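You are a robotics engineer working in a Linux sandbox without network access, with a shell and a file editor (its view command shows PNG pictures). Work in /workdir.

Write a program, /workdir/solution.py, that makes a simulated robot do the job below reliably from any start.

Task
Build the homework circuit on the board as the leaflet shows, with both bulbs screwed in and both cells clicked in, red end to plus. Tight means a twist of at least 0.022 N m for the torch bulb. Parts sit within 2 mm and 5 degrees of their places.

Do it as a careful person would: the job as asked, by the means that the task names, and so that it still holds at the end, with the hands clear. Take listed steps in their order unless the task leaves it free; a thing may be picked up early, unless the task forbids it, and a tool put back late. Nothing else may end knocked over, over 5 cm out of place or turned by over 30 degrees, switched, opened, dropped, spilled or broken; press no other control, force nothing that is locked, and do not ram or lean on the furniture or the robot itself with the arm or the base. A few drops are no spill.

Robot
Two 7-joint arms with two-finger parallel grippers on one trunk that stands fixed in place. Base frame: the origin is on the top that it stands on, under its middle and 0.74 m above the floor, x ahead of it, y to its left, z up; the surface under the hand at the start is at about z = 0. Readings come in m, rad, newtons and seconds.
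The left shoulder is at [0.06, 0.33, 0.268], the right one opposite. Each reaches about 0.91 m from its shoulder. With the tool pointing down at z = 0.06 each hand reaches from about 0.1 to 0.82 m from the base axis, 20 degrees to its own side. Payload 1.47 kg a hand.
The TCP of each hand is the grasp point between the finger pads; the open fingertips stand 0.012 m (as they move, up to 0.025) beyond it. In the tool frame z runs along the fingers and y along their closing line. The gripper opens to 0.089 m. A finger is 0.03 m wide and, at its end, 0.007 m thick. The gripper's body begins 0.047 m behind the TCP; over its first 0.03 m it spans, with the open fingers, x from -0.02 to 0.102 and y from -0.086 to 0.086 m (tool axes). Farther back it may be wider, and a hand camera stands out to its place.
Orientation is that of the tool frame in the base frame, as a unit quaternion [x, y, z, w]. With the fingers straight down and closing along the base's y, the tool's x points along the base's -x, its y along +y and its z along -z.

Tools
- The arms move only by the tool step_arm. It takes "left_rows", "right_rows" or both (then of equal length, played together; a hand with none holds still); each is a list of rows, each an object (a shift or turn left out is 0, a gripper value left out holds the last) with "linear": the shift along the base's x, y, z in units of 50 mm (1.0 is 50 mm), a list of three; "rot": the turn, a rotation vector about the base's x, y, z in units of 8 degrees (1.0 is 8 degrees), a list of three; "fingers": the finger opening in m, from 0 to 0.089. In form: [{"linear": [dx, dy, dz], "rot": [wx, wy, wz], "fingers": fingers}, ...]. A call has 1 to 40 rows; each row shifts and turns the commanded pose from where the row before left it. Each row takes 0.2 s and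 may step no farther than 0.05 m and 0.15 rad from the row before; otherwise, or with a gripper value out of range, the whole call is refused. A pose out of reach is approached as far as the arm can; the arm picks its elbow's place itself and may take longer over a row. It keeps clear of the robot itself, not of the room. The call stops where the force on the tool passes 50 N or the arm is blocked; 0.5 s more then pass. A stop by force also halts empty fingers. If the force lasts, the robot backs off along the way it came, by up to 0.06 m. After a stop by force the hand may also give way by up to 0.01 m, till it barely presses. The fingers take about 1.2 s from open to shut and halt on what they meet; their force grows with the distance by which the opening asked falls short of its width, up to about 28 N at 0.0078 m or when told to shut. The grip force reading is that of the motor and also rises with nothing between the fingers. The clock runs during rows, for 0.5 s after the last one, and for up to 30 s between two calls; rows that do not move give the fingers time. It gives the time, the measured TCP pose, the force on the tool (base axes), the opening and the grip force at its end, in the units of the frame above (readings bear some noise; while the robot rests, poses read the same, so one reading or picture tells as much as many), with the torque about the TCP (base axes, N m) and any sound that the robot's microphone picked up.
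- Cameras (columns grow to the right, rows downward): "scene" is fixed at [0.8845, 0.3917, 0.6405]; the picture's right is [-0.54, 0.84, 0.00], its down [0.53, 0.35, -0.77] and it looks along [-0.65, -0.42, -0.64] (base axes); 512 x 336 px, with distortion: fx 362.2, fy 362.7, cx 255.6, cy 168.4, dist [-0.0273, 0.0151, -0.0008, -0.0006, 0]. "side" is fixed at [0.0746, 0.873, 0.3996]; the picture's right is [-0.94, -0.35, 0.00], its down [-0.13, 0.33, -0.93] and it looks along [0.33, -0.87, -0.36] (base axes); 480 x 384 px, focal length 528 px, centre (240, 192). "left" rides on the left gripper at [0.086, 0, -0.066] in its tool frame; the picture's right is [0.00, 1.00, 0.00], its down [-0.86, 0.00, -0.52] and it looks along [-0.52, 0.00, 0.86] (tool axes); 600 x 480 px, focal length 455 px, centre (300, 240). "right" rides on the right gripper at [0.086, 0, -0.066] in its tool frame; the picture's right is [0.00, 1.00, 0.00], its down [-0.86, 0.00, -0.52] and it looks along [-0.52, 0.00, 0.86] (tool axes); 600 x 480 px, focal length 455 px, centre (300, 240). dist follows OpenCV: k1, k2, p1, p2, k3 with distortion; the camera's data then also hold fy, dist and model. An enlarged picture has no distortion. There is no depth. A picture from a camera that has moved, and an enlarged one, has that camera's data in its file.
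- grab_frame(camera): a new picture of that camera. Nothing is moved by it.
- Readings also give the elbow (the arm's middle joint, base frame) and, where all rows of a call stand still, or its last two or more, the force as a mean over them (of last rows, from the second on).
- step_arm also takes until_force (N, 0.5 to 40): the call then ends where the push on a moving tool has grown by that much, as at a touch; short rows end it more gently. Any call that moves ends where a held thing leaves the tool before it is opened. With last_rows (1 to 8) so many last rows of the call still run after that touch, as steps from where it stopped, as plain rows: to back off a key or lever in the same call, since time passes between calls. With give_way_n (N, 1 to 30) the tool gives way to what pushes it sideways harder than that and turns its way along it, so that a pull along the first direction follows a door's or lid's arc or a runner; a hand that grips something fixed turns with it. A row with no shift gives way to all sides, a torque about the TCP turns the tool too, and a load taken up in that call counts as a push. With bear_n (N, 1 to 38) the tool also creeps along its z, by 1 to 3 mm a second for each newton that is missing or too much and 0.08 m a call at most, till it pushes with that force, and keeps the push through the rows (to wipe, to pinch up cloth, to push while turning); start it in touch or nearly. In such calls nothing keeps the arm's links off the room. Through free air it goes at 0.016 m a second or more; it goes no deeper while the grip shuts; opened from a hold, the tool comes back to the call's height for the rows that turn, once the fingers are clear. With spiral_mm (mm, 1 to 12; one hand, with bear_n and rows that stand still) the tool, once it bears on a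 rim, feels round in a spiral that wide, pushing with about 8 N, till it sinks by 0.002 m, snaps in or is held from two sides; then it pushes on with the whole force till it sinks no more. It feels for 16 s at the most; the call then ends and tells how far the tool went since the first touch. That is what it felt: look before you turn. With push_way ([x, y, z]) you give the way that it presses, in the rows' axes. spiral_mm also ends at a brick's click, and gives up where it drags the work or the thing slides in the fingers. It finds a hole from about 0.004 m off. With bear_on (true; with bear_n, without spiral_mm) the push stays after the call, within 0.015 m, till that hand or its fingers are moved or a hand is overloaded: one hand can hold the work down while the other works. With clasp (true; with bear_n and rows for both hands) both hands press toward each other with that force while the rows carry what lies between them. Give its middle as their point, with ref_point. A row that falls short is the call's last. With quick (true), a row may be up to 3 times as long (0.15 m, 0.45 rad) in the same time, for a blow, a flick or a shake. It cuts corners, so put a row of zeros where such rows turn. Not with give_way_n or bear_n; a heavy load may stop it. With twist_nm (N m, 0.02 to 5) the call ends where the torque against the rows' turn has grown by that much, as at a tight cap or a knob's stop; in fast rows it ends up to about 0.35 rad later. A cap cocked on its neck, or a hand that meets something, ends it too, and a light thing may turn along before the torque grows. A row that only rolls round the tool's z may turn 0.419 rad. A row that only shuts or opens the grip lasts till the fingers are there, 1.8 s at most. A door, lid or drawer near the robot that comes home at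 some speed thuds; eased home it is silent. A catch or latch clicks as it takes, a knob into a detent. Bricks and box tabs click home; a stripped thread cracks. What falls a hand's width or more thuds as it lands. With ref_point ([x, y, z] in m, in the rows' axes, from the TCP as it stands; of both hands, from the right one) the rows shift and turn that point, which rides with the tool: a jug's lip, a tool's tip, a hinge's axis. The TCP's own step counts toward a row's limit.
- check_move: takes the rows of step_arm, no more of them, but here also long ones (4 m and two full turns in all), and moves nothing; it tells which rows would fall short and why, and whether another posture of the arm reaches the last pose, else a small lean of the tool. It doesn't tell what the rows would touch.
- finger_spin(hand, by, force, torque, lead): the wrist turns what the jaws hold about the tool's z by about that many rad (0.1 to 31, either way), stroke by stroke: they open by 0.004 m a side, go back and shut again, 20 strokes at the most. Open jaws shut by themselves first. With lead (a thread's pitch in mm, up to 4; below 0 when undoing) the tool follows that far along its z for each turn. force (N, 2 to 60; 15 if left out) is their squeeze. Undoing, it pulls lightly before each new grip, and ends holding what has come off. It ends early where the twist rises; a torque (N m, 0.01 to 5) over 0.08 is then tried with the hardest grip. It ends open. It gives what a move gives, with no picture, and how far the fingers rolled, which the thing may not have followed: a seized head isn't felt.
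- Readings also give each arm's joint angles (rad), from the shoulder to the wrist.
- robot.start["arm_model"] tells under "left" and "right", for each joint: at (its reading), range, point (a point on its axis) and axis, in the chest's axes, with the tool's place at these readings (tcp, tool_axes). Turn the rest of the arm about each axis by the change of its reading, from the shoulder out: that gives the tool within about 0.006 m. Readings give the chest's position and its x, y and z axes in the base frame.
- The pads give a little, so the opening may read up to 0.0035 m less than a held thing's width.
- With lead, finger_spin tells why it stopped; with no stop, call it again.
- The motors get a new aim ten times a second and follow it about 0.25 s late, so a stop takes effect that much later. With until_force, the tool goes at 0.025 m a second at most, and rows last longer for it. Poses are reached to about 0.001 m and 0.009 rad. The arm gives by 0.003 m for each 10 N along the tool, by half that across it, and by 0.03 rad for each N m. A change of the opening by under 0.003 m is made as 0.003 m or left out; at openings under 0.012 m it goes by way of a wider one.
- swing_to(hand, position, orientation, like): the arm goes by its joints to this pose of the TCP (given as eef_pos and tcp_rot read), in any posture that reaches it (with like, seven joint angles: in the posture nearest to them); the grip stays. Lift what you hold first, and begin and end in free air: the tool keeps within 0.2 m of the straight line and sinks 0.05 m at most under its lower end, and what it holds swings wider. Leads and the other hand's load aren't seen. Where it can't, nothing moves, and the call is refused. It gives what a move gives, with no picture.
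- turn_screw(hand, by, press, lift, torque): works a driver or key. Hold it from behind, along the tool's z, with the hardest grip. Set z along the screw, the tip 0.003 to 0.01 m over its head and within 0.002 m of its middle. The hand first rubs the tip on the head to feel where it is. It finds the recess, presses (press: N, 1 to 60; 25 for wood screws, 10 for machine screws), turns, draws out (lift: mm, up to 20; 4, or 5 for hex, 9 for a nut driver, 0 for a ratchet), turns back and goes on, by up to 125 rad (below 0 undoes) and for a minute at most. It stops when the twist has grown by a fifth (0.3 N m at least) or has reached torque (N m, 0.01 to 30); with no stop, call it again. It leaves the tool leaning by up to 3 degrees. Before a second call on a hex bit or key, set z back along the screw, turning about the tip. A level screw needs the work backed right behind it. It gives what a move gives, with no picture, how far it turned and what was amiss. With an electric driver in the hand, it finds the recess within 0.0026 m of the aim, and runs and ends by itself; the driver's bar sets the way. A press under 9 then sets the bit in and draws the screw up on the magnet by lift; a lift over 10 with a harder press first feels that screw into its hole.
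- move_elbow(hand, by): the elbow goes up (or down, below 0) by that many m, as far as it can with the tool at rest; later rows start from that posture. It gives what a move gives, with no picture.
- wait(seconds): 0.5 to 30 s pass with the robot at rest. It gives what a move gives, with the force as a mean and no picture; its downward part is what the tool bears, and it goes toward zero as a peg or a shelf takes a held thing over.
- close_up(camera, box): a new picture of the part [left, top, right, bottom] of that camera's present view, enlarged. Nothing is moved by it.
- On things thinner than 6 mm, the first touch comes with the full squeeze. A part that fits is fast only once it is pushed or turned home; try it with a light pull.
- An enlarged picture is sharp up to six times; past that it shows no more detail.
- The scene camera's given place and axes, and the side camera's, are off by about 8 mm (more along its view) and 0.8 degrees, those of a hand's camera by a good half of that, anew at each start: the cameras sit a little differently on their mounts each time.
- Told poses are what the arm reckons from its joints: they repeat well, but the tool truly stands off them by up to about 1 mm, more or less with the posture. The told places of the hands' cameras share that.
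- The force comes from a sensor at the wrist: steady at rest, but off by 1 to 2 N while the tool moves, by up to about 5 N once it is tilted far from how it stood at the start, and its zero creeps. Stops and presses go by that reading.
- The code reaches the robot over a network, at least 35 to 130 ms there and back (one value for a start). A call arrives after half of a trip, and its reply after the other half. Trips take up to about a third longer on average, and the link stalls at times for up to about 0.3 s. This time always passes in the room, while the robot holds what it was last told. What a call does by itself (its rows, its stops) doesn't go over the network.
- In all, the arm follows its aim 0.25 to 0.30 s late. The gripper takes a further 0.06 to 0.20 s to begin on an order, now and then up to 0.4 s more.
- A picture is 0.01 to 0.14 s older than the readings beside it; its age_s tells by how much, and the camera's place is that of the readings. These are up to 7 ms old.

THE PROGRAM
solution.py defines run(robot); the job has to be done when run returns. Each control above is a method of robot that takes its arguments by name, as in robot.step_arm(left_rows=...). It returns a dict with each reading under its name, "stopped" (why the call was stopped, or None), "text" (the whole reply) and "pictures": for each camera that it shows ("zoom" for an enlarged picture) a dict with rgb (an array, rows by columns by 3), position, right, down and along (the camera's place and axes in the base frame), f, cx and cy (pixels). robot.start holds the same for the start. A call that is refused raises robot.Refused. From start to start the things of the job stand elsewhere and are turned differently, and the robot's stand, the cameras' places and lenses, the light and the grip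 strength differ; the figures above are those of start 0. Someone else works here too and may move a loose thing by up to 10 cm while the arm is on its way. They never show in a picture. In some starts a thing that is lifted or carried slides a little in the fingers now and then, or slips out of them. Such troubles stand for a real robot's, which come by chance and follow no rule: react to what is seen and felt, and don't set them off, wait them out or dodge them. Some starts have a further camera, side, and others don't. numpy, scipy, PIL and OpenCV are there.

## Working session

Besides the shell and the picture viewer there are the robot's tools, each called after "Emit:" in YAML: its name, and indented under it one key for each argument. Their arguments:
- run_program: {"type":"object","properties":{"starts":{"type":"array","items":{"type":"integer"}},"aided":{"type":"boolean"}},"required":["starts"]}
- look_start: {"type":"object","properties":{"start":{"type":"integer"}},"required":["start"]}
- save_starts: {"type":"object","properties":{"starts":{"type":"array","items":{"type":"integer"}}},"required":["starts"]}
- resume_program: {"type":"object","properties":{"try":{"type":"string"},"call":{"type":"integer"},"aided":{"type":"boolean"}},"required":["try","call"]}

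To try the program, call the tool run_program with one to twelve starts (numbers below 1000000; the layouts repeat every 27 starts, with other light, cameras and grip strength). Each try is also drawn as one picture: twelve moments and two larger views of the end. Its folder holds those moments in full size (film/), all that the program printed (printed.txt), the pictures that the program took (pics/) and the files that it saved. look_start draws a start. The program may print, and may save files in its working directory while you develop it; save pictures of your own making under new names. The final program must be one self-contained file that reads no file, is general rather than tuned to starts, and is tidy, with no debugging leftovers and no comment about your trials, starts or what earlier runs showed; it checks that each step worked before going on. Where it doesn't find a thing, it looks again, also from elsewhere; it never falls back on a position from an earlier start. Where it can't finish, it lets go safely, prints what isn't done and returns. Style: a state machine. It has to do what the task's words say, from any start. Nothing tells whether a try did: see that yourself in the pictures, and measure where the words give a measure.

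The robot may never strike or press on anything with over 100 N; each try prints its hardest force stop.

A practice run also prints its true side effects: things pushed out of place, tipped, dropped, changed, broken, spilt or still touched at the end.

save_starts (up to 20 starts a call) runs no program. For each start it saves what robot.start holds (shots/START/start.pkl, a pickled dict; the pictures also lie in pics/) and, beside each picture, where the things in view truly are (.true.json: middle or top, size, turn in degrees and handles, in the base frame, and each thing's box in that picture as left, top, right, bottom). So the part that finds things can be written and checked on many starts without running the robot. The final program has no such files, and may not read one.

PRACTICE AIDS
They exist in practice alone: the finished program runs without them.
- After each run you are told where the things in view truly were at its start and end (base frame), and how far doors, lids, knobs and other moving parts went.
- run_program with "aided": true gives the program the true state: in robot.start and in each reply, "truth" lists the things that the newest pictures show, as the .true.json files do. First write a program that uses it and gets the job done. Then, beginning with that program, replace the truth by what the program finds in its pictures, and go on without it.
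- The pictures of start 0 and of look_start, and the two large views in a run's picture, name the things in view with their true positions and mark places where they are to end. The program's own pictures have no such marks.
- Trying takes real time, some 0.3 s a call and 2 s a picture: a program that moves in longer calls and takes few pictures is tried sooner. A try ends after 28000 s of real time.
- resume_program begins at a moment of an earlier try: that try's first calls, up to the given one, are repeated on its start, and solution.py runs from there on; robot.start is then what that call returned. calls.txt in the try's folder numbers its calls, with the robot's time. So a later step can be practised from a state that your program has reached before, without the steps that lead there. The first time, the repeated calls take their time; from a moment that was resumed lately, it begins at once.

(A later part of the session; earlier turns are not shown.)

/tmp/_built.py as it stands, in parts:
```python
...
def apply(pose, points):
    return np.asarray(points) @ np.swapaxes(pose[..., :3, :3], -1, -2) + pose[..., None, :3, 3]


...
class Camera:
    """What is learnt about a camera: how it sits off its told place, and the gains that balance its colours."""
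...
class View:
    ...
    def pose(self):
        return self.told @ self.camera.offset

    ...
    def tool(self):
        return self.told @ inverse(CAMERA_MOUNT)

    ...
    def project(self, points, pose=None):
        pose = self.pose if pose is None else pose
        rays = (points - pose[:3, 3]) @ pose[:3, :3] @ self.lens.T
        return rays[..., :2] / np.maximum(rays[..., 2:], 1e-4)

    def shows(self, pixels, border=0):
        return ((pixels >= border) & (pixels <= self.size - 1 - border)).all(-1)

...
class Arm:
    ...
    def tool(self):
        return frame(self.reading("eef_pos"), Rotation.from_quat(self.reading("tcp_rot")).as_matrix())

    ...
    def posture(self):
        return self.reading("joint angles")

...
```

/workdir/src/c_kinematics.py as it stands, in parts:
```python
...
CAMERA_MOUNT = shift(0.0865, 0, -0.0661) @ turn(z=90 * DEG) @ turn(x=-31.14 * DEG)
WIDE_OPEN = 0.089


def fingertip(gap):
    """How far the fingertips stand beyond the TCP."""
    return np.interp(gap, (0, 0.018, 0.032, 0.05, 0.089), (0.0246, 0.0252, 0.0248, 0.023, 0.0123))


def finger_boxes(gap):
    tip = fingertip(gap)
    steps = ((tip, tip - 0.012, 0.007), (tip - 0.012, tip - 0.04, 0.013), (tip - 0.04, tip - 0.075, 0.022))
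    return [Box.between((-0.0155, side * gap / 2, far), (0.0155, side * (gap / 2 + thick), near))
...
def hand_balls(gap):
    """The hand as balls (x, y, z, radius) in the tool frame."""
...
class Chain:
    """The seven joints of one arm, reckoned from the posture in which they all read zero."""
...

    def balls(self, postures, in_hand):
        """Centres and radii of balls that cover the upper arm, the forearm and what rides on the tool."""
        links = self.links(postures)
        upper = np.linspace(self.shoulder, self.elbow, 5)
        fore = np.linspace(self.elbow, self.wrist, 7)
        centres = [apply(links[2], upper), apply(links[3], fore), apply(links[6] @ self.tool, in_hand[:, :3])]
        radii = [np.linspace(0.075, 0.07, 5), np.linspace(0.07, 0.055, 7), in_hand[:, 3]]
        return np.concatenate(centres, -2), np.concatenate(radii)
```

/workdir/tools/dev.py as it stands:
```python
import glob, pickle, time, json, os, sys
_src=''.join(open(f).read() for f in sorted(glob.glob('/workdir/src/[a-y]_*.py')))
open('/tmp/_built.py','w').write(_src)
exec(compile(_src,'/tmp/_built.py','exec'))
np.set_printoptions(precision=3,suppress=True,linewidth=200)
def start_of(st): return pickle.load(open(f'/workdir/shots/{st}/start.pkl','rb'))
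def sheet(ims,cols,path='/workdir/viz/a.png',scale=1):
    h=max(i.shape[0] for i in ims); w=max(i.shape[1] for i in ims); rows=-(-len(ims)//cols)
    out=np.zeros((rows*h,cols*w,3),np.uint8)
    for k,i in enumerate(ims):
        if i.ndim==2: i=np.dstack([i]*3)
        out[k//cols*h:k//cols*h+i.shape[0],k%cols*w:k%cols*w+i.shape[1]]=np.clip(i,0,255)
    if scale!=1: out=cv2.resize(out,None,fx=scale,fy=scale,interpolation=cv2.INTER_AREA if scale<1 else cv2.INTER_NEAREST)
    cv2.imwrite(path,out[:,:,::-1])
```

View /workdir/viz/a.png

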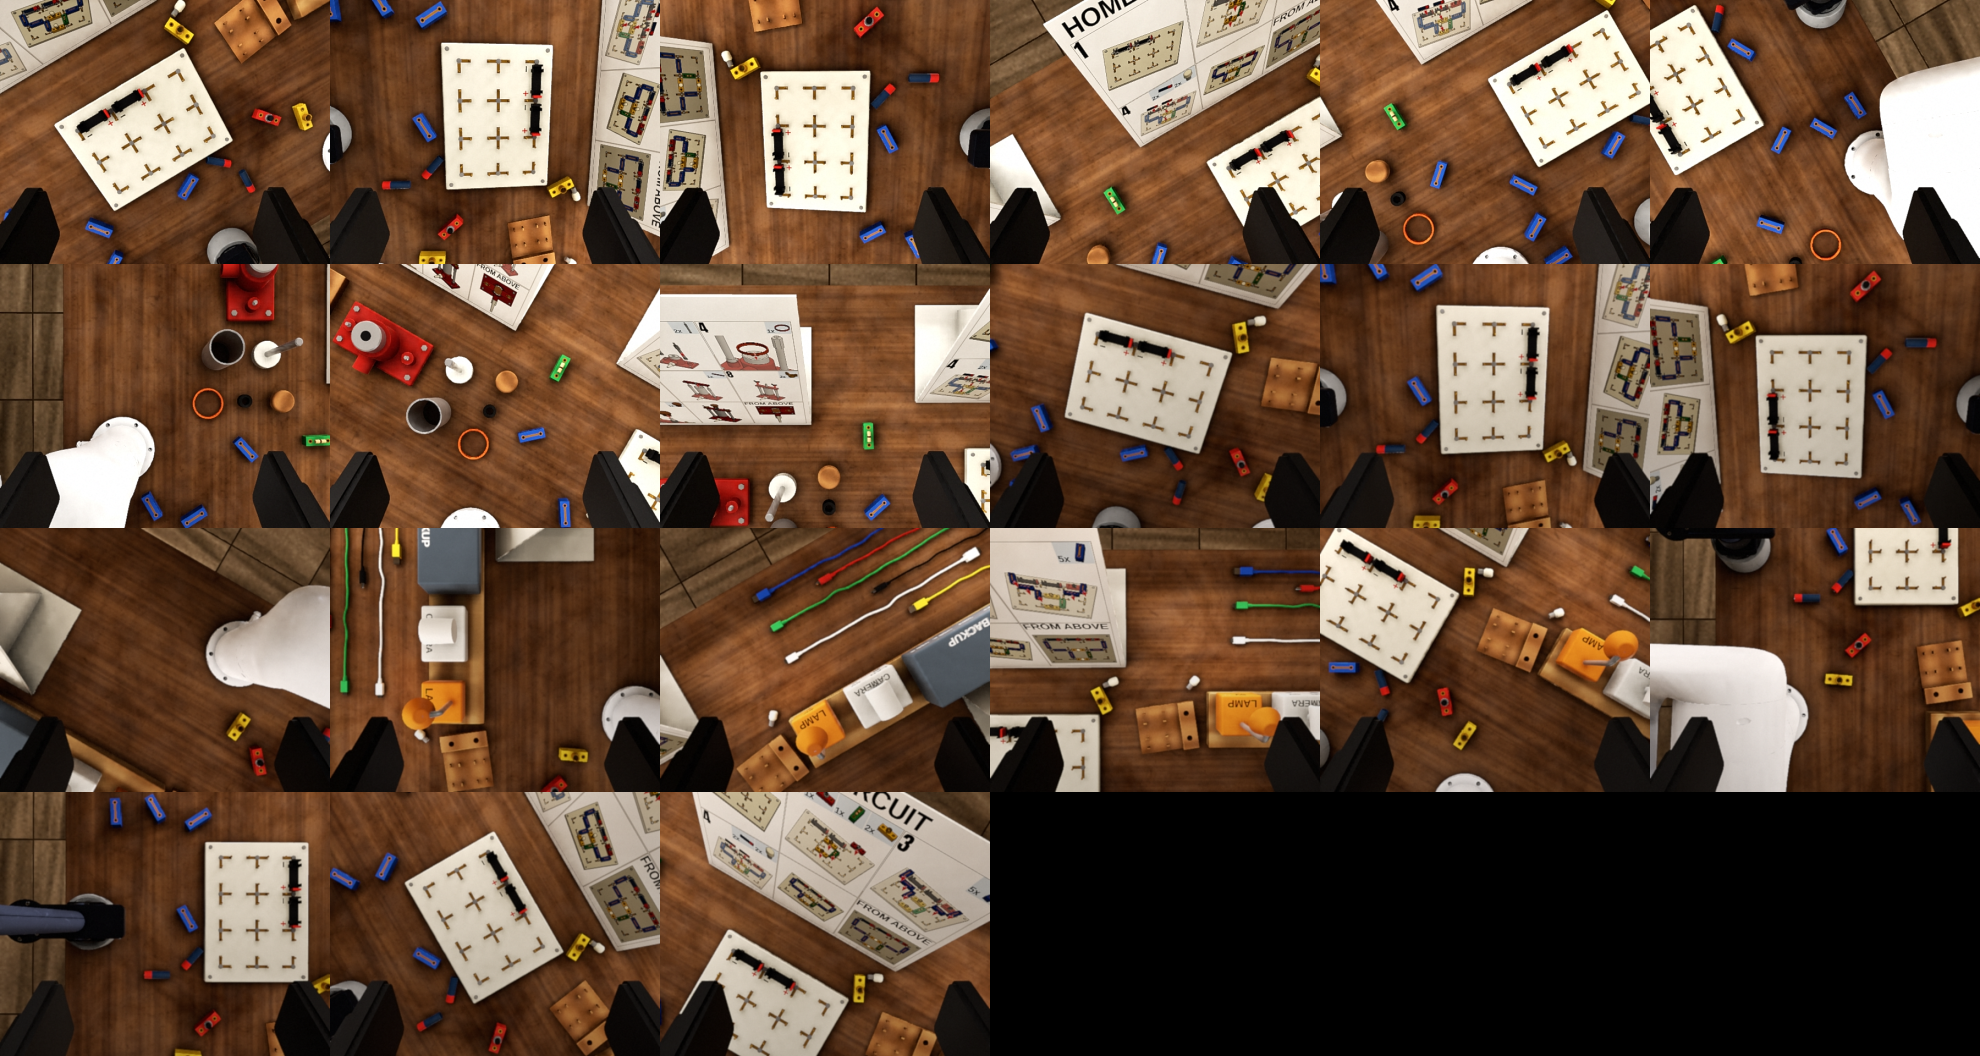

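Emit:
run_program:
  starts: [1,3,4,9,14,15,17,23]
  aided: true

```text
start 1: the program crashed; ended at 11 s after 6 calls; force stops 0; side effects: pressed on wj chart with the arm or base; picture: runs/013_start1/film.png
truly, at the start (base frame, m): blue link middle [0.285, 0.689, 0.008], turned 175.0 degrees; blue link middle [0.327, 0.753, 0.008], turned 59.0 degrees; blue link middle [0.286, 0.634, 0.008], turned 173.0 degrees; blue link middle [0.365, 0.632, 0.008], turned 166.0 degrees; blue link middle [0.144, 0.572, 0.008], turned -48.0 degrees; red switch block middle [0.185, 0.447, 0.014], turned -115.0 degrees; green resistor block middle [0.252, 0.589, 0.011], turned 15.0 degrees; yellow bulb holder middle [0.157, 0.347, 0.013], turned 81.0 degrees; yellow bulb holder middle [0.244, 0.056, 0.013], turned 110.0 degrees; torch bulb middle [0.086, 0.135, 0.007], turned -133.0 degrees; red-tipped cell middle [0.324, 0.021, 0.007], turned -106.0 degrees; torch bulb middle [0.228, 0.117, 0.007], turned -109.0 degrees; red-tipped cell middle [0.251, 0.214, 0.007], turned 111.0 degrees; bulb and cell rack middle [0.395, 0.177, 0.007], turned -90.0 degrees; white plug middle [0.559, 0.01, 0.005], turned 0.0 degrees; orange seal ring middle [0.228, 0.82, 0.004], turned -90.0 degrees
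truly, at the end (base frame, m): blue link middle [0.285, 0.689, 0.008], turned 175.0 degrees; blue link middle [0.327, 0.753, 0.008], turned 59.0 degrees; blue link middle [0.286, 0.634, 0.008], turned 173.0 degrees; blue link middle [0.365, 0.632, 0.008], turned 166.0 degrees; blue link middle [0.144, 0.572, 0.008], turned -48.0 degrees; red switch block middle [0.185, 0.447, 0.014], turned -115.0 degrees; green resistor block middle [0.252, 0.589, 0.011], turned 15.0 degrees; yellow bulb holder middle [0.157, 0.347, 0.013], turned 81.0 degrees; yellow bulb holder middle [0.244, 0.056, 0.013], turned 110.0 degrees; torch bulb middle [0.086, 0.135, 0.007], turned -133.0 degrees; red-tipped cell middle [0.324, 0.021, 0.007], turned -106.0 degrees; torch bulb middle [0.228, 0.117, 0.007], turned -109.0 degrees; red-tipped cell middle [0.251, 0.214, 0.007], turned 111.0 degrees; orange seal ring middle [0.228, 0.82, 0.004], turned -90.0 degrees; steel barrel middle [0.245, 0.915, 0.045], turned -90.0 degrees; rubber buffer middle [0.3, 0.825, 0.007], turned -90.0 degrees
Traceback (most recent call last):
  File "solution.py", line 677, in run
    arms[1].park()
    ~~~~~~~~~~~~^^
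  File "solution.py", line 643, in park
    self.travel(postures[(self.chain.strain(postures) + abs(postures[:, 0]) * 0.01).argmin()])
    ~~~~~~~~~~~^^^^^^^^^^^^^^^^^^^^^^^^^^^^^^^^^^^^^^^^^^^^^^^^^^^^^^^^^^^^^^^^^^^^^^^^^^^^^^^
  File "solution.py", line 635, in travel
    raise Trouble(f"the {self.hand} arm did not get to where it was sent: {stopped}")
<run_path>.Trouble: the right arm did not get to where it was sent: stopped (right hand): the arm was blocked (upper arm on something outside); the commanded pose is now the measured one

start 3: the program ran to its end; ended at 97 s after 72 calls; force stops 0; side effects: none; picture: runs/013_start3/film.png
truly, at the start (base frame, m): blue link middle [0.558, 0.244, 0.008], turned 107.0 degrees; blue link middle [0.403, 0.165, 0.008], turned 102.0 degrees; blue link middle [0.148, -0.04, 0.008], turned 106.0 degrees; blue link middle [0.21, 0.173, 0.008], turned 61.0 degrees; blue link middle [0.16, -0.12, 0.008], turned 179.0 degrees; red switch block middle [0.129, -0.188, 0.014], turned 71.0 degrees; green resistor block middle [0.204, 0.097, 0.011], turned 151.0 degrees; yellow bulb holder middle [0.51, -0.35, 0.013], turned 21.0 degrees; yellow bulb holder middle [0.289, -0.457, 0.013], turned -129.0 degrees; torch bulb middle [0.434, -0.216, 0.007], turned -164.0 degrees; red-tipped cell middle [0.221, -0.389, 0.007], turned 48.0 degrees; torch bulb middle [0.195, -0.215, 0.007], turned 110.0 degrees; red-tipped cell middle [0.335, -0.298, 0.009], turned 162.0 degrees; circuit leaflet middle [0.571, -0.057, 0.133], turned -91.0 degrees; wooden push knob middle [0.365, 0.325, 0.017], turned -90.0 degrees; bulb and cell rack middle [0.397, -0.321, 0.007], turned -86.0 degrees
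truly, at the end (base frame, m): blue link middle [0.558, 0.244, 0.008], turned 107.0 degrees; blue link middle [0.403, 0.165, 0.008], turned 102.0 degrees; blue link middle [0.148, -0.04, 0.008], turned 106.0 degrees; blue link middle [0.21, 0.173, 0.008], turned 61.0 degrees; blue link middle [0.16, -0.12, 0.008], turned 179.0 degrees; red switch block middle [0.129, -0.188, 0.014], turned 71.0 degrees; green resistor block middle [0.204, 0.097, 0.011], turned 151.0 degrees; yellow bulb holder middle [0.51, -0.35, 0.013], turned 21.0 degrees; yellow bulb holder middle [0.289, -0.457, 0.013], turned -129.0 degrees; torch bulb middle [0.434, -0.216, 0.007], turned -164.0 degrees; red-tipped cell middle [0.221, -0.389, 0.007], turned 48.0 degrees; torch bulb middle [0.195, -0.215, 0.007], turned 110.0 degrees; red-tipped cell middle [0.335, -0.298, 0.009], turned 162.0 degrees; pillar block middle [0.325, 0.722, 0.013], turned 0.0 degrees
left 38 53.0
right 38 97.4

start 4: the program ran to its end; ended at 97 s after 70 calls; force stops 0; side effects: none; picture: runs/013_start4/film.png
truly, at the start (base frame, m): blue link middle [0.195, 0.096, 0.008], turned 9.0 degrees; blue link middle [0.389, 0.133, 0.008], turned 19.0 degrees; blue link middle [0.362, 0.257, 0.008], turned 63.0 degrees; blue link middle [0.283, 0.237, 0.008], turned -106.0 degrees; blue link middle [0.169, -0.027, 0.008], turned 69.0 degrees; red switch block middle [0.175, -0.236, 0.014], turned -160.0 degrees; green resistor block middle [0.306, 0.112, 0.011], turned -47.0 degrees; yellow bulb holder middle [0.439, -0.369, 0.013], turned 170.0 degrees; yellow bulb holder middle [0.153, -0.145, 0.013], turned 7.0 degrees; torch bulb middle [0.311, -0.259, 0.007], turned -120.0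 degrees; red-tipped cell middle [0.574, -0.36, 0.007], turned 169.0 degrees; torch bulb middle [0.338, -0.35, 0.012], turned 79.0 degrees; red-tipped cell middle [0.239, -0.386, 0.007], turned 146.0 degrees; circuit leaflet middle [0.589, -0.074, 0.133], turned -81.0 degrees; bulb and cell rack middle [0.336, -0.347, 0.007], turned -83.0 degrees; wooden push knob middle [0.365, 0.325, 0.017], turned -90.0 degrees
truly, at the end (base frame, m): blue link middle [0.195, 0.096, 0.008], turned 9.0 degrees; blue link middle [0.389, 0.133, 0.008], turned 19.0 degrees; blue link middle [0.362, 0.257, 0.008], turned 63.0 degrees; blue link middle [0.283, 0.237, 0.008], turned -106.0 degrees; blue link middle [0.169, -0.027, 0.008], turned 69.0 degrees; red switch block middle [0.175, -0.236, 0.014], turned -160.0 degrees; green resistor block middle [0.306, 0.112, 0.011], turned -47.0 degrees; yellow bulb holder middle [0.439, -0.369, 0.013], turned 170.0 degrees; yellow bulb holder middle [0.153, -0.145, 0.013], turned 7.0 degrees; torch bulb middle [0.311, -0.259, 0.007], turned -120.0 degrees; red-tipped cell middle [0.574, -0.36, 0.007], turned 169.0 degrees; torch bulb middle [0.338, -0.35, 0.012], turned 79.0 degrees; red-tipped cell middle [0.239, -0.386, 0.007], turned 146.0 degrees; red crossbar middle [0.212, 0.77, 0.007], turned -90.0 degrees; white filling horn middle [0.311, 0.807, 0.013], turned -90.0 degrees; pillar block middle [0.325, 0.722, 0.013], turned 0.0 degrees
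left 37 50.3
right 41 96.7

start 9: the program ran to its end; ended at 89 s after 69 calls; force stops 0; side effects: none; picture: runs/013_start9/film.png
truly, at the start (base frame, m): blue link middle [0.107, 0.063, 0.008], turned 44.0 degrees; blue link middle [0.369, 0.275, 0.008], turned -152.0 degrees; blue link middle [0.072, 0.178, 0.008], turned -127.0 degrees; blue link middle [0.381, 0.215, 0.008], turned 169.0 degrees; blue link middle [0.16, 0.238, 0.008], turned 66.0 degrees; red switch block middle [0.246, -0.14, 0.014], turned -65.0 degrees; green resistor block middle [0.296, 0.331, 0.011], turned 8.0 degrees; yellow bulb holder middle [0.106, -0.244, 0.013], turned -3.0 degrees; yellow bulb holder middle [0.082, -0.055, 0.013], turned -177.0 degrees; torch bulb middle [0.186, -0.126, 0.007], turned -87.0 degrees; red-tipped cell middle [0.064, -0.196, 0.007], turned -140.0 degrees; torch bulb middle [0.564, -0.19, 0.007], turned -79.0 degrees; red-tipped cell middle [0.361, -0.078, 0.007], turned 25.0 degrees; circuit leaflet middle [0.557, 0.115, 0.133], turned -87.0 degrees; bulb and cell rack middle [0.363, -0.189, 0.007], turned -99.0 degrees; wooden push knob middle [0.315, 0.475, 0.017], turned -90.0 degrees
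truly, at the end (base frame, m): blue link middle [0.107, 0.063, 0.008], turned 44.0 degrees; blue link middle [0.369, 0.275, 0.008], turned -152.0 degrees; blue link middle [0.072, 0.178, 0.008], turned -127.0 degrees; blue link middle [0.381, 0.215, 0.008], turned 169.0 degrees; blue link middle [0.16, 0.238, 0.008], turned 66.0 degrees; red switch block middle [0.246, -0.14, 0.014], turned -65.0 degrees; green resistor block middle [0.296, 0.331, 0.011], turned 8.0 degrees; yellow bulb holder middle [0.106, -0.244, 0.013], turned -3.0 degrees; yellow bulb holder middle [0.082, -0.055, 0.013], turned -177.0 degrees; torch bulb middle [0.186, -0.126, 0.007], turned -87.0 degrees; red-tipped cell middle [0.064, -0.196, 0.007], turned -140.0 degrees; torch bulb middle [0.564, -0.19, 0.007], turned -79.0 degrees; red-tipped cell middle [0.361, -0.078, 0.007], turned 25.0 degrees; steel barrel middle [0.195, 0.565, 0.045], turned -90.0 degrees; red crossbar middle [0.162, 0.92, 0.007], turned -90.0 degrees; pillar block middle [0.275, 0.872, 0.013], turned 0.0 degrees
left 38 47.9
right 35 88.9

start 14: the program crashed; ended at 11 s after 6 calls; force stops 0; side effects: pressed on wj chart with the arm or base; picture: runs/013_start14/film.png
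truly, at the start (base frame, m): blue link middle [0.395, 0.861, 0.008], turned -95.0 degrees; blue link middle [0.249, 0.768, 0.008], turned 74.0 degrees; blue link middle [0.141, 0.54, 0.008], turned -164.0 degrees; blue link middle [0.19, 0.723, 0.008], turned 148.0 degrees; blue link middle [0.434, 0.585, 0.008], turned -103.0 degrees; red switch block middle [0.54, 0.31, 0.014], turned 156.0 degrees; green resistor block middle [0.147, 0.813, 0.011], turned -6.0 degrees; yellow bulb holder middle [0.265, 0.168, 0.013], turned -180.0 degrees; yellow bulb holder middle [0.299, 0.323, 0.013], turned 162.0 degrees; torch bulb middle [0.163, 0.457, 0.007], turned -103.0 degrees; red-tipped cell middle [0.187, 0.336, 0.007], turned -166.0 degrees; torch bulb middle [0.434, 0.405, 0.007], turned -78.0 degrees; red-tipped cell middle [0.283, 0.12, 0.007], turned 47.0 degrees; white plug middle [0.559, 0.11, 0.005], turned 0.0 degrees; green plug middle [0.627, 0.104, 0.005], turned 0.0 degrees; black plug middle [0.592, -0.107, 0.006], turned 0.0 degrees
truly, at the end (base frame, m): blue link middle [0.395, 0.861, 0.008], turned -95.0 degrees; blue link middle [0.249, 0.768, 0.008], turned 74.0 degrees; blue link middle [0.141, 0.54, 0.008], turned -164.0 degrees; blue link middle [0.19, 0.723, 0.008], turned 148.0 degrees; blue link middle [0.434, 0.585, 0.008], turned -103.0 degrees; red switch block middle [0.54, 0.31, 0.014], turned 156.0 degrees; green resistor block middle [0.147, 0.813, 0.011], turned -6.0 degrees; yellow bulb holder middle [0.265, 0.168, 0.013], turned -180.0 degrees; yellow bulb holder middle [0.299, 0.323, 0.013], turned 162.0 degrees; torch bulb middle [0.163, 0.457, 0.007], turned -103.0 degrees; red-tipped cell middle [0.187, 0.336, 0.007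], turned -166.0 degrees; torch bulb middle [0.434, 0.405, 0.007], turned -78.0 degrees; red-tipped cell middle [0.283, 0.12, 0.007], turned 47.0 degrees; orange seal ring middle [0.228, 0.92, 0.004], turned -90.0 degrees
Traceback (most recent call last):
  File "solution.py", line 677, in run
    arms[1].park()
    ~~~~~~~~~~~~^^
  File "solution.py", line 643, in park
    self.travel(postures[(self.chain.strain(postures) + abs(postures[:, 0]) * 0.01).argmin()])
    ~~~~~~~~~~~^^^^^^^^^^^^^^^^^^^^^^^^^^^^^^^^^^^^^^^^^^^^^^^^^^^^^^^^^^^^^^^^^^^^^^^^^^^^^^^
  File "solution.py", line 635, in travel
    raise Trouble(f"the {self.hand} arm did not get to where it was sent: {stopped}")
<run_path>.Trouble: the right arm did not get to where it was sent: stopped (right hand): the arm was blocked (upper arm on something outside); the commanded pose is now the measured one

start 15: the program ran to its end; ended at 87 s after 68 calls; force stops 0; side effects: none; picture: runs/013_start15/film.png
truly, at the start (base frame, m): blue link middle [0.35, 0.128, 0.008], turned 155.0 degrees; blue link middle [0.363, 0.199, 0.008], turned -67.0 degrees; blue link middle [0.241, 0.104, 0.008], turned -13.0 degrees; blue link middle [0.159, -0.083, 0.008], turned 133.0 degrees; blue link middle [0.105, 0.154, 0.008], turned -175.0 degrees; red switch block middle [0.169, -0.445, 0.014], turned 134.0 degrees; green resistor block middle [0.1, -0.023, 0.011], turned -167.0 degrees; yellow bulb holder middle [0.092, -0.175, 0.013], turned 14.0 degrees; yellow bulb holder middle [0.342, -0.237, 0.013], turned 1.0 degrees; torch bulb middle [0.387, -0.336, 0.012], turned -34.0 degrees; red-tipped cell middle [0.078, -0.072, 0.007], turned 163.0 degrees; torch bulb middle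 [0.2, -0.261, 0.007], turned -144.0 degrees; red-tipped cell middle [0.515, -0.336, 0.007], turned -36.0 degrees; bulb and cell rack middle [0.378, -0.332, 0.007], turned -81.0 degrees; circuit leaflet middle [0.575, -0.029, 0.133], turned -87.0 degrees; white plug middle [0.559, -0.49, 0.005], turned 0.0 degrees
truly, at the end (base frame, m): blue link middle [0.35, 0.128, 0.008], turned 155.0 degrees; blue link middle [0.363, 0.199, 0.008], turned -67.0 degrees; blue link middle [0.241, 0.104, 0.008], turned -13.0 degrees; blue link middle [0.159, -0.083, 0.008], turned 133.0 degrees; blue link middle [0.105, 0.154, 0.008], turned -175.0 degrees; red switch block middle [0.169, -0.445, 0.014], turned 134.0 degrees; green resistor block middle [0.1, -0.023, 0.011], turned -167.0 degrees; yellow bulb holder middle [0.092, -0.175, 0.013], turned 14.0 degrees; yellow bulb holder middle [0.342, -0.237, 0.013], turned 1.0 degrees; torch bulb middle [0.387, -0.336, 0.012], turned -34.0 degrees; red-tipped cell middle [0.078, -0.072, 0.007], turned 163.0 degrees; torch bulb middle [0.2, -0.261, 0.007], turned -144.0 degrees; red-tipped cell middle [0.515, -0.336, 0.007], turned -36.0 degrees
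left 31 42.4
right 41 87.1

start 17: the program ran to its end; ended at 94 s after 64 calls; force stops 0; side effects: none; picture: runs/013_start17/film.png
truly, at the start (base frame, m): blue link middle [0.363, 0.318, 0.008], turned -62.0 degrees; blue link middle [0.223, 0.223, 0.008], turned -112.0 degrees; blue link middle [0.444, 0.079, 0.008], turned -95.0 degrees; blue link middle [0.16, 0.141, 0.008], turned 10.0 degrees; blue link middle [0.346, 0.246, 0.008], turned -107.0 degrees; red switch block middle [0.298, -0.345, 0.014], turned -50.0 degrees; green resistor block middle [0.09, 0.236, 0.011], turned 145.0 degrees; yellow bulb holder middle [0.154, -0.143, 0.013], turned -65.0 degrees; yellow bulb holder middle [0.155, -0.238, 0.013], turned -118.0 degrees; torch bulb middle [0.453, -0.121, 0.007], turned 58.0 degrees; red-tipped cell middle [0.187, -0.04, 0.007], turned 29.0 degrees; torch bulb middle [0.311, -0.17, 0.007], turned -37.0 degrees; red-tipped cell middle [0.269, -0.208, 0.007], turned 93.0 degrees; wooden push knob middle [0.365, 0.425, 0.017], turned -90.0 degrees; circuit leaflet middle [0.584, 0.071, 0.133], turned -88.0 degrees; rubber buffer middle [0.3, 0.425, 0.007], turned -90.0 degrees
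truly, at the end (base frame, m): blue link middle [0.363, 0.318, 0.008], turned -62.0 degrees; blue link middle [0.223, 0.223, 0.008], turned -112.0 degrees; blue link middle [0.444, 0.079, 0.008], turned -95.0 degrees; blue link middle [0.16, 0.141, 0.008], turned 10.0 degrees; blue link middle [0.346, 0.246, 0.008], turned -107.0 degrees; red switch block middle [0.298, -0.345, 0.014], turned -50.0 degrees; green resistor block middle [0.09, 0.236, 0.011], turned 145.0 degrees; yellow bulb holder middle [0.154, -0.143, 0.013], turned -65.0 degrees; yellow bulb holder middle [0.155, -0.238, 0.013], turned -118.0 degrees; torch bulb middle [0.453, -0.121, 0.007], turned 58.0 degrees; red-tipped cell middle [0.187, -0.04, 0.007], turned 29.0 degrees; torch bulb middle [0.311, -0.17, 0.007], turned -37.0 degrees; red-tipped cell middle [0.269, -0.208, 0.007], turned 93.0 degrees; red crossbar middle [0.212, 0.87, 0.007], turned -90.0 degrees; steel barrel middle [0.245, 0.515, 0.045], turned -90.0 degrees; pillar block middle [0.325, 0.822, 0.013], turned 0.0 degrees
left 42 56.5
right 31 94.4

start 23: the program ran to its end; ended at 91 s after 69 calls; force stops 0; side effects: none; picture: runs/013_start23/film.png
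truly, at the start (base frame, m): blue link middle [0.13, -0.039, 0.008], turned -20.0 degrees; blue link middle [0.562, 0.223, 0.008], turned -123.0 degrees; blue link middle [0.236, 0.137, 0.008], turned -179.0 degrees; blue link middle [0.264, 0.247, 0.008], turned -14.0 degrees; blue link middle [0.493, 0.185, 0.008], turned -36.0 degrees; red switch block middle [0.299, -0.278, 0.014], turned 119.0 degrees; green resistor block middle [0.165, 0.185, 0.011], turned -127.0 degrees; yellow bulb holder middle [0.113, -0.116, 0.013], turned -17.0 degrees; yellow bulb holder middle [0.162, -0.229, 0.013], turned -64.0 degrees; torch bulb middle [0.433, -0.146, 0.007], turned -36.0 degrees; red-tipped cell middle [0.309, -0.408, 0.007], turned 89.0 degrees; torch bulb middle [0.239, -0.392, 0.007], turned 6.0 degrees; red-tipped cell middle [0.437, -0.254, 0.009], turned 116.0 degrees; circuit leaflet middle [0.592, -0.143, 0.133], turned -93.0 degrees; bulb and cell rack middle [0.404, -0.331, 0.007], turned -91.0 degrees; wooden push knob middle [0.365, 0.325, 0.017], turned -90.0 degrees
truly, at the end (base frame, m): blue link middle [0.13, -0.039, 0.008], turned -20.0 degrees; blue link middle [0.562, 0.223, 0.008], turned -123.0 degrees; blue link middle [0.236, 0.137, 0.008], turned -179.0 degrees; blue link middle [0.264, 0.247, 0.008], turned -14.0 degrees; blue link middle [0.493, 0.185, 0.008], turned -36.0 degrees; red switch block middle [0.299, -0.278, 0.014], turned 119.0 degrees; green resistor block middle [0.165, 0.185, 0.011], turned -127.0 degrees; yellow bulb holder middle [0.113, -0.116, 0.013], turned -17.0 degrees; yellow bulb holder middle [0.162, -0.229, 0.013], turned -64.0 degrees; torch bulb middle [0.433, -0.146, 0.007], turned -36.0 degrees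; red-tipped cell middle [0.309, -0.408, 0.007], turned 89.0 degrees; torch bulb middle [0.239, -0.392, 0.007], turned 6.0 degrees; red-tipped cell middle [0.437, -0.254, 0.009], turned 116.0 degrees; red crossbar middle [0.212, 0.77, 0.007], turned -90.0 degrees; white filling horn middle [0.311, 0.807, 0.013], turned -90.0 degrees; pillar block middle [0.325, 0.722, 0.013], turned 0.0 degrees
left 32 44.2
right 43 90.8
```

```bash
cd /workdir && cat runs/013_start1/calls.txt | cut -c1-260; ls runs/013_start1/film; cat > /tmp/t4.py <<'EOF'
import sys; sys.path.insert(0,'/workdir/tools')
from dev import *
f=sorted(glob.glob('/workdir/runs/013_start1/film/*'))
ims=[cv2.imread(x)[:,:,::-1] for x in (f[-1],f[-2])]
ims=[cv2.resize(i,(640,int(640*i.shape[0]/i.shape[1]))) for i in ims]
for st in (1,14,21): ims+= [start_of(st)['pictures']['scene']['rgb']]
ims+= [start_of(1)['pictures']['side']['rgb']]
sheet(ims,3)
for st in (1,14,21): print(start_of(st)['right_joint angles'],start_of(st)['left_joint angles'])
EOF
python3 /tmp/t4.py
```

```text
1 1.8 s step_arm
2 3.2 s step_arm
3 5.6 s swing_to
4 7.4 s swing_to
5 8.8 s swing_to
6 11.3 s swing_to
00_0s.png
01_0s.png
02_6s.png
03_6s.png
04_6s.png
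05_6s.png
06_11s.png
07_11s.png
08_11s.png
09_11s.png
10_11s.png
11_11s.png
[0.749, 0.042, 0.084, 1.847, -0.003, 1.251, -2.307] [-1.513, -0.265, -0.033, 2.114, -0.009, 1.293, 1.6]
[0.583, 0.223, 0.178, 1.494, -0.042, 1.428, -2.381] [-1.546, -0.262, -0.003, 2.164, 0.0, 1.237, 1.592]
[0.744, 0.049, 0.093, 1.84, -0.005, 1.251, -2.302] [-1.511, -0.267, -0.033, 2.023, -0.009, 1.386, 1.599]
```

View /workdir/viz/a.png

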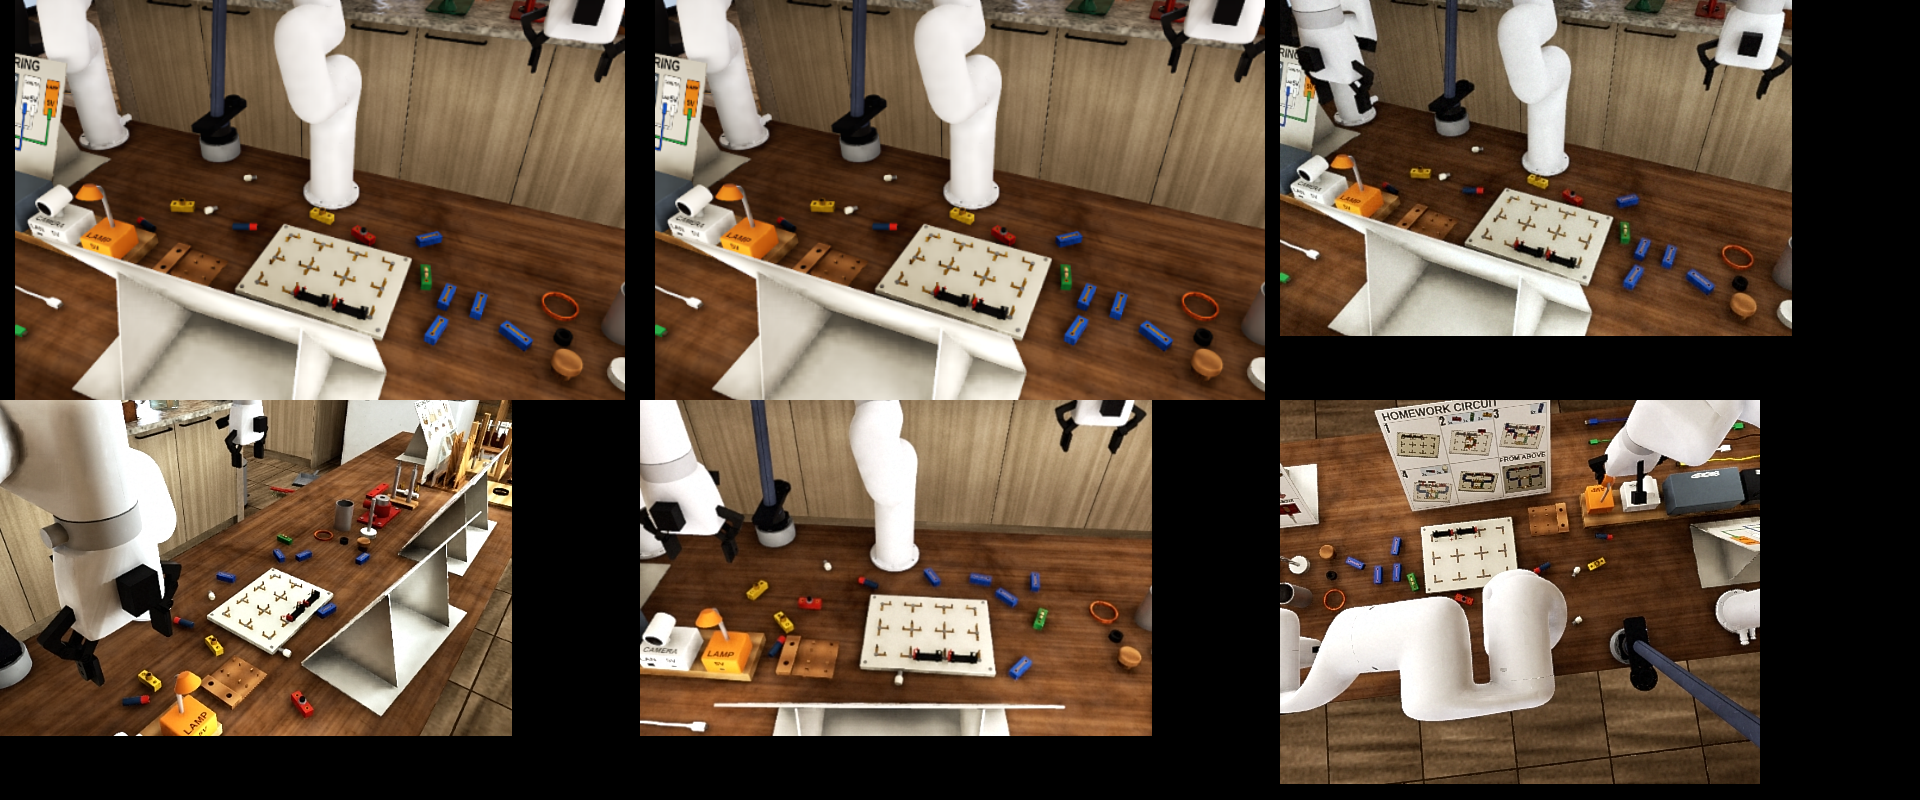

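```bash
cd /workdir && python3 - <<'EOF'
import re
s=open('src/c_kinematics.py').read()
s=s[:s.index('    def balls(self')]+'''    def balls(self, postures, in_hand):
        """Centres and radii of balls that cover the moving links and what rides on the tool."""
        links = self.links(postures)
        centres = [apply(link, balls[:, :3] + self.shoulder) for link, balls in zip(links[1:], LINK_BALLS)]
        centres.append(apply(links[6] @ self.tool, in_hand[:, :3]))
        return np.concatenate(centres, -2), np.concatenate([*LINK_BALLS, in_hand])[:, 3]


'''
s=s.replace('''WIDE_OPEN = 0.089
''','''WIDE_OPEN = 0.089

# Balls (x, y, z from the shoulder, radius) over the second to the sixth link in the zero posture.
LINK_BALLS = [np.array(balls) for balls in (
    [(0, 0.04, 0, 0.052), (0, 0.095, 0, 0.055), (0, 0.09, 0.05, 0.052), (0, 0.06, 0.1, 0.052), (0, 0.01, 0.13, 0.052),
     (0, 0, 0.18, 0.05)],
    [(0.01, 0, 0.235, 0.052), (0.052, 0.005, 0.293, 0.052), (0.052, -0.04, 0.293, 0.05)],
    [(0.052, -0.085, 0.293, 0.052), (0.025, -0.08, 0.345, 0.05), (-0.005, -0.045, 0.39, 0.05), (-0.025, 0, 0.425, 0.048)],
    [(-0.025, 0, 0.475, 0.045), (-0.025, -0.01, 0.52, 0.045), (-0.025, -0.05, 0.57, 0.045), (-0.025, -0.06, 0.636, 0.045)],
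    [(-0.025, 0, 0.636, 0.046), (-0.065, 0, 0.636, 0.046)])]
''')
open('src/c_kinematics.py','w').write(s)
EOF
cat > /tmp/t5.py <<'EOF'
import sys; sys.path.insert(0,'/workdir/tools')
from dev import *
ims=[]
c=[]
for st in range(27):
    s=start_of(st)
    for cam in ('scene','side'):
        v=View(s['pictures'][cam],Camera()); n=0; items=[]
        for h in ('left','right'):
            C,R=Chain(s,h).balls(np.array(s[h+'_joint angles'])[None],hand_balls(0.089)[-16:]); C=C[0]
            z=(C-v.eye)@v.pose[:3,2]; p=v.project(C); ok=v.shows(p)&(z>0.3); n=max(n,ok[:22].sum()); items.append((p,R*v.lens[0,0]/z,ok))
        c.append((n,st,cam,v,items))
c.sort(key=lambda a:-a[0])
for n,st,cam,v,items in c[:6]:
    im=cv2.resize(v.rgb,None,fx=1.3,fy=1.3)
    for p,r,ok in items:
        for k in np.flatnonzero(ok): cv2.circle(im,tuple((p[k]*1.3).astype(int)),int(r[k]*1.3),(255,0,0) if k<6 else (0,160,0) if k<9 else (0,0,255) if k<13 else (255,0,255) if k<17 else (0,200,200),1)
    ims.append(im)
sheet(ims,3)
EOF
python3 /tmp/t5.py
```

```text
(no output)
```

View /workdir/viz/a.png

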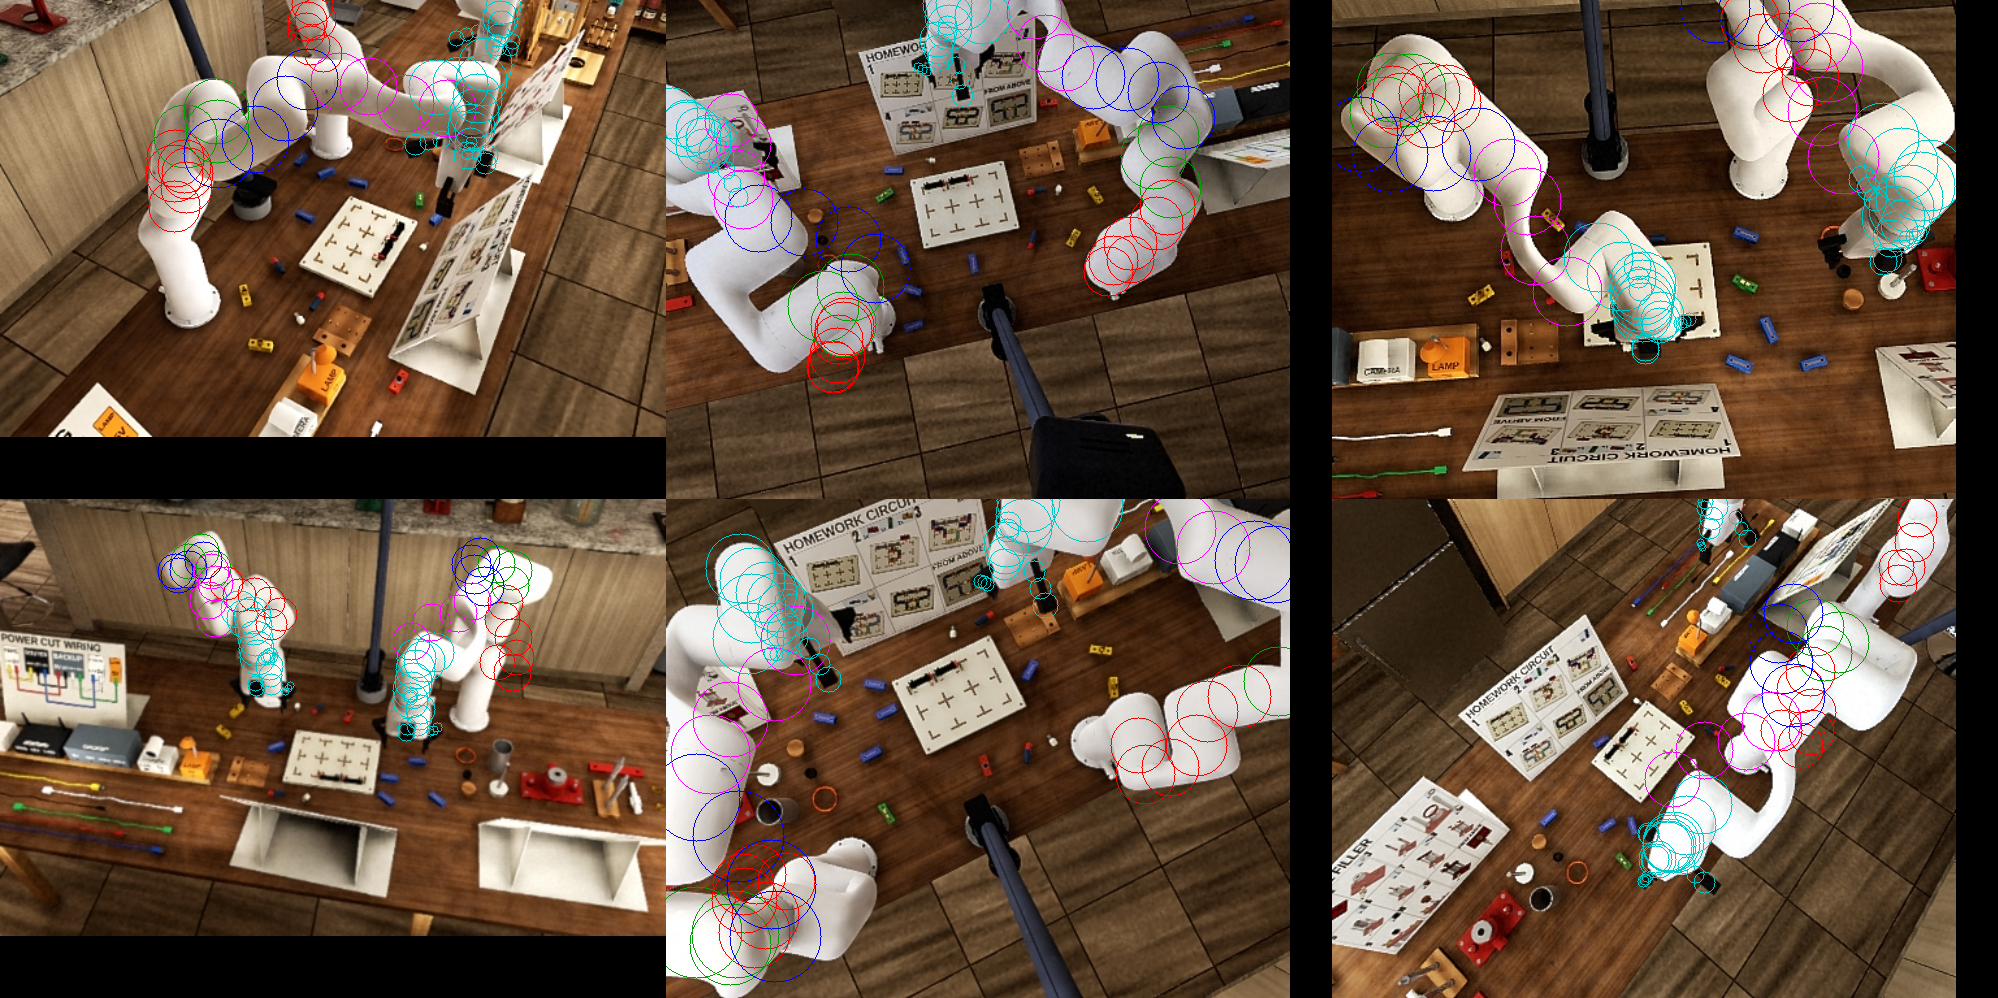

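```bash
cd /workdir && cat > /tmp/t6.py <<'EOF'
import sys; sys.path.insert(0,'/workdir/tools')
from dev import *
st_=0.005
zr={1:(-0.1,0.24),2:(0.14,0.38),3:(0.2,0.5),4:(0.42,0.72),5:(0.55,0.76)}
V=[]
for st in range(27):
    s=start_of(st)
    for cam in ('scene','side'):
        p=s['pictures'][cam]; v=View(p,Camera()); rgb=v.rgb.astype(float)
        m=((rgb.min(2)>90)&(rgb.min(2)>0.72*rgb.max(2)))
        V.append((s,v,m,p))
ims=[]
for L,(z0,z1) in zr.items():
    g=np.stack(np.meshgrid(np.arange(-.16,.14,st_),np.arange(-.16,.16,st_),np.arange(z0,z1,st_),indexing='ij'),-1); P=g.reshape(-1,3)
    hit=np.zeros(len(P));tot=np.zeros(len(P))
    for s,v,m,pp in V:
        for h,sg in (('left',-1),('right',1)):
            c=Chain(s,h); W=apply(c.links(np.array(s[h+'_joint angles']))[L],P*(1,sg,1)+c.shoulder)
            q=(W-v.eye)@v.pose[:3,:3]; n=q[:,:2]/q[:,2:]; k=pp.get('dist',[0,0]); r2=(n*n).sum(1,keepdims=True)
            px=n*(1+k[0]*r2+k[1]*r2*r2)*v.lens[0,0]+v.lens[:2,2]; ok=v.shows(px)&(q[:,2]>0.1)&(r2[:,0]<1.2); px=px[ok].round().astype(int)
            tot[ok]+=1; hit[ok]+=m[px[:,1],px[:,0]]
    f=(hit/(tot+1)).reshape(g.shape[:3]); f=f/f.max()
    for ax in (0,1):
        im=cv2.resize(np.clip((f.max(ax).T[::-1]-0.6)/0.4,0,1)*255,None,fx=6,fy=6); im=np.dstack([im]*3).astype(np.uint8)
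        for b in LINK_BALLS[L-1]:
            cv2.circle(im,(int((b[1-ax]+.16)/st_*6),int((z1-b[2])/st_*6)),int(b[3]/st_*6),(255,0,0),1)
        ims.append(im)
sheet(ims[::2]+ims[1::2],5)
EOF
sed -i 's/(0.052, 0.005, 0.293, 0.052), (0.052, -0.04, 0.293, 0.05)/(0.052, 0, 0.293, 0.052), (0.052, 0.04, 0.293, 0.05)/; s/(0.052, -0.085, 0.293/(0.052, 0.085, 0.293/; s/(0.025, -0.08, 0.345/(0.025, 0.08, 0.345/; s/(-0.005, -0.045, 0.39/(-0.005, 0.045, 0.39/; s/(-0.025, -0.01, 0.52/(-0.025, 0.01, 0.52/; s/(-0.025, -0.05, 0.57/(-0.025, 0.05, 0.57/; s/(-0.025, -0.06, 0.636/(-0.025, 0.06, 0.636/' src/c_kinematics.py; python3 /tmp/t6.py
```

```text
(no output)
```

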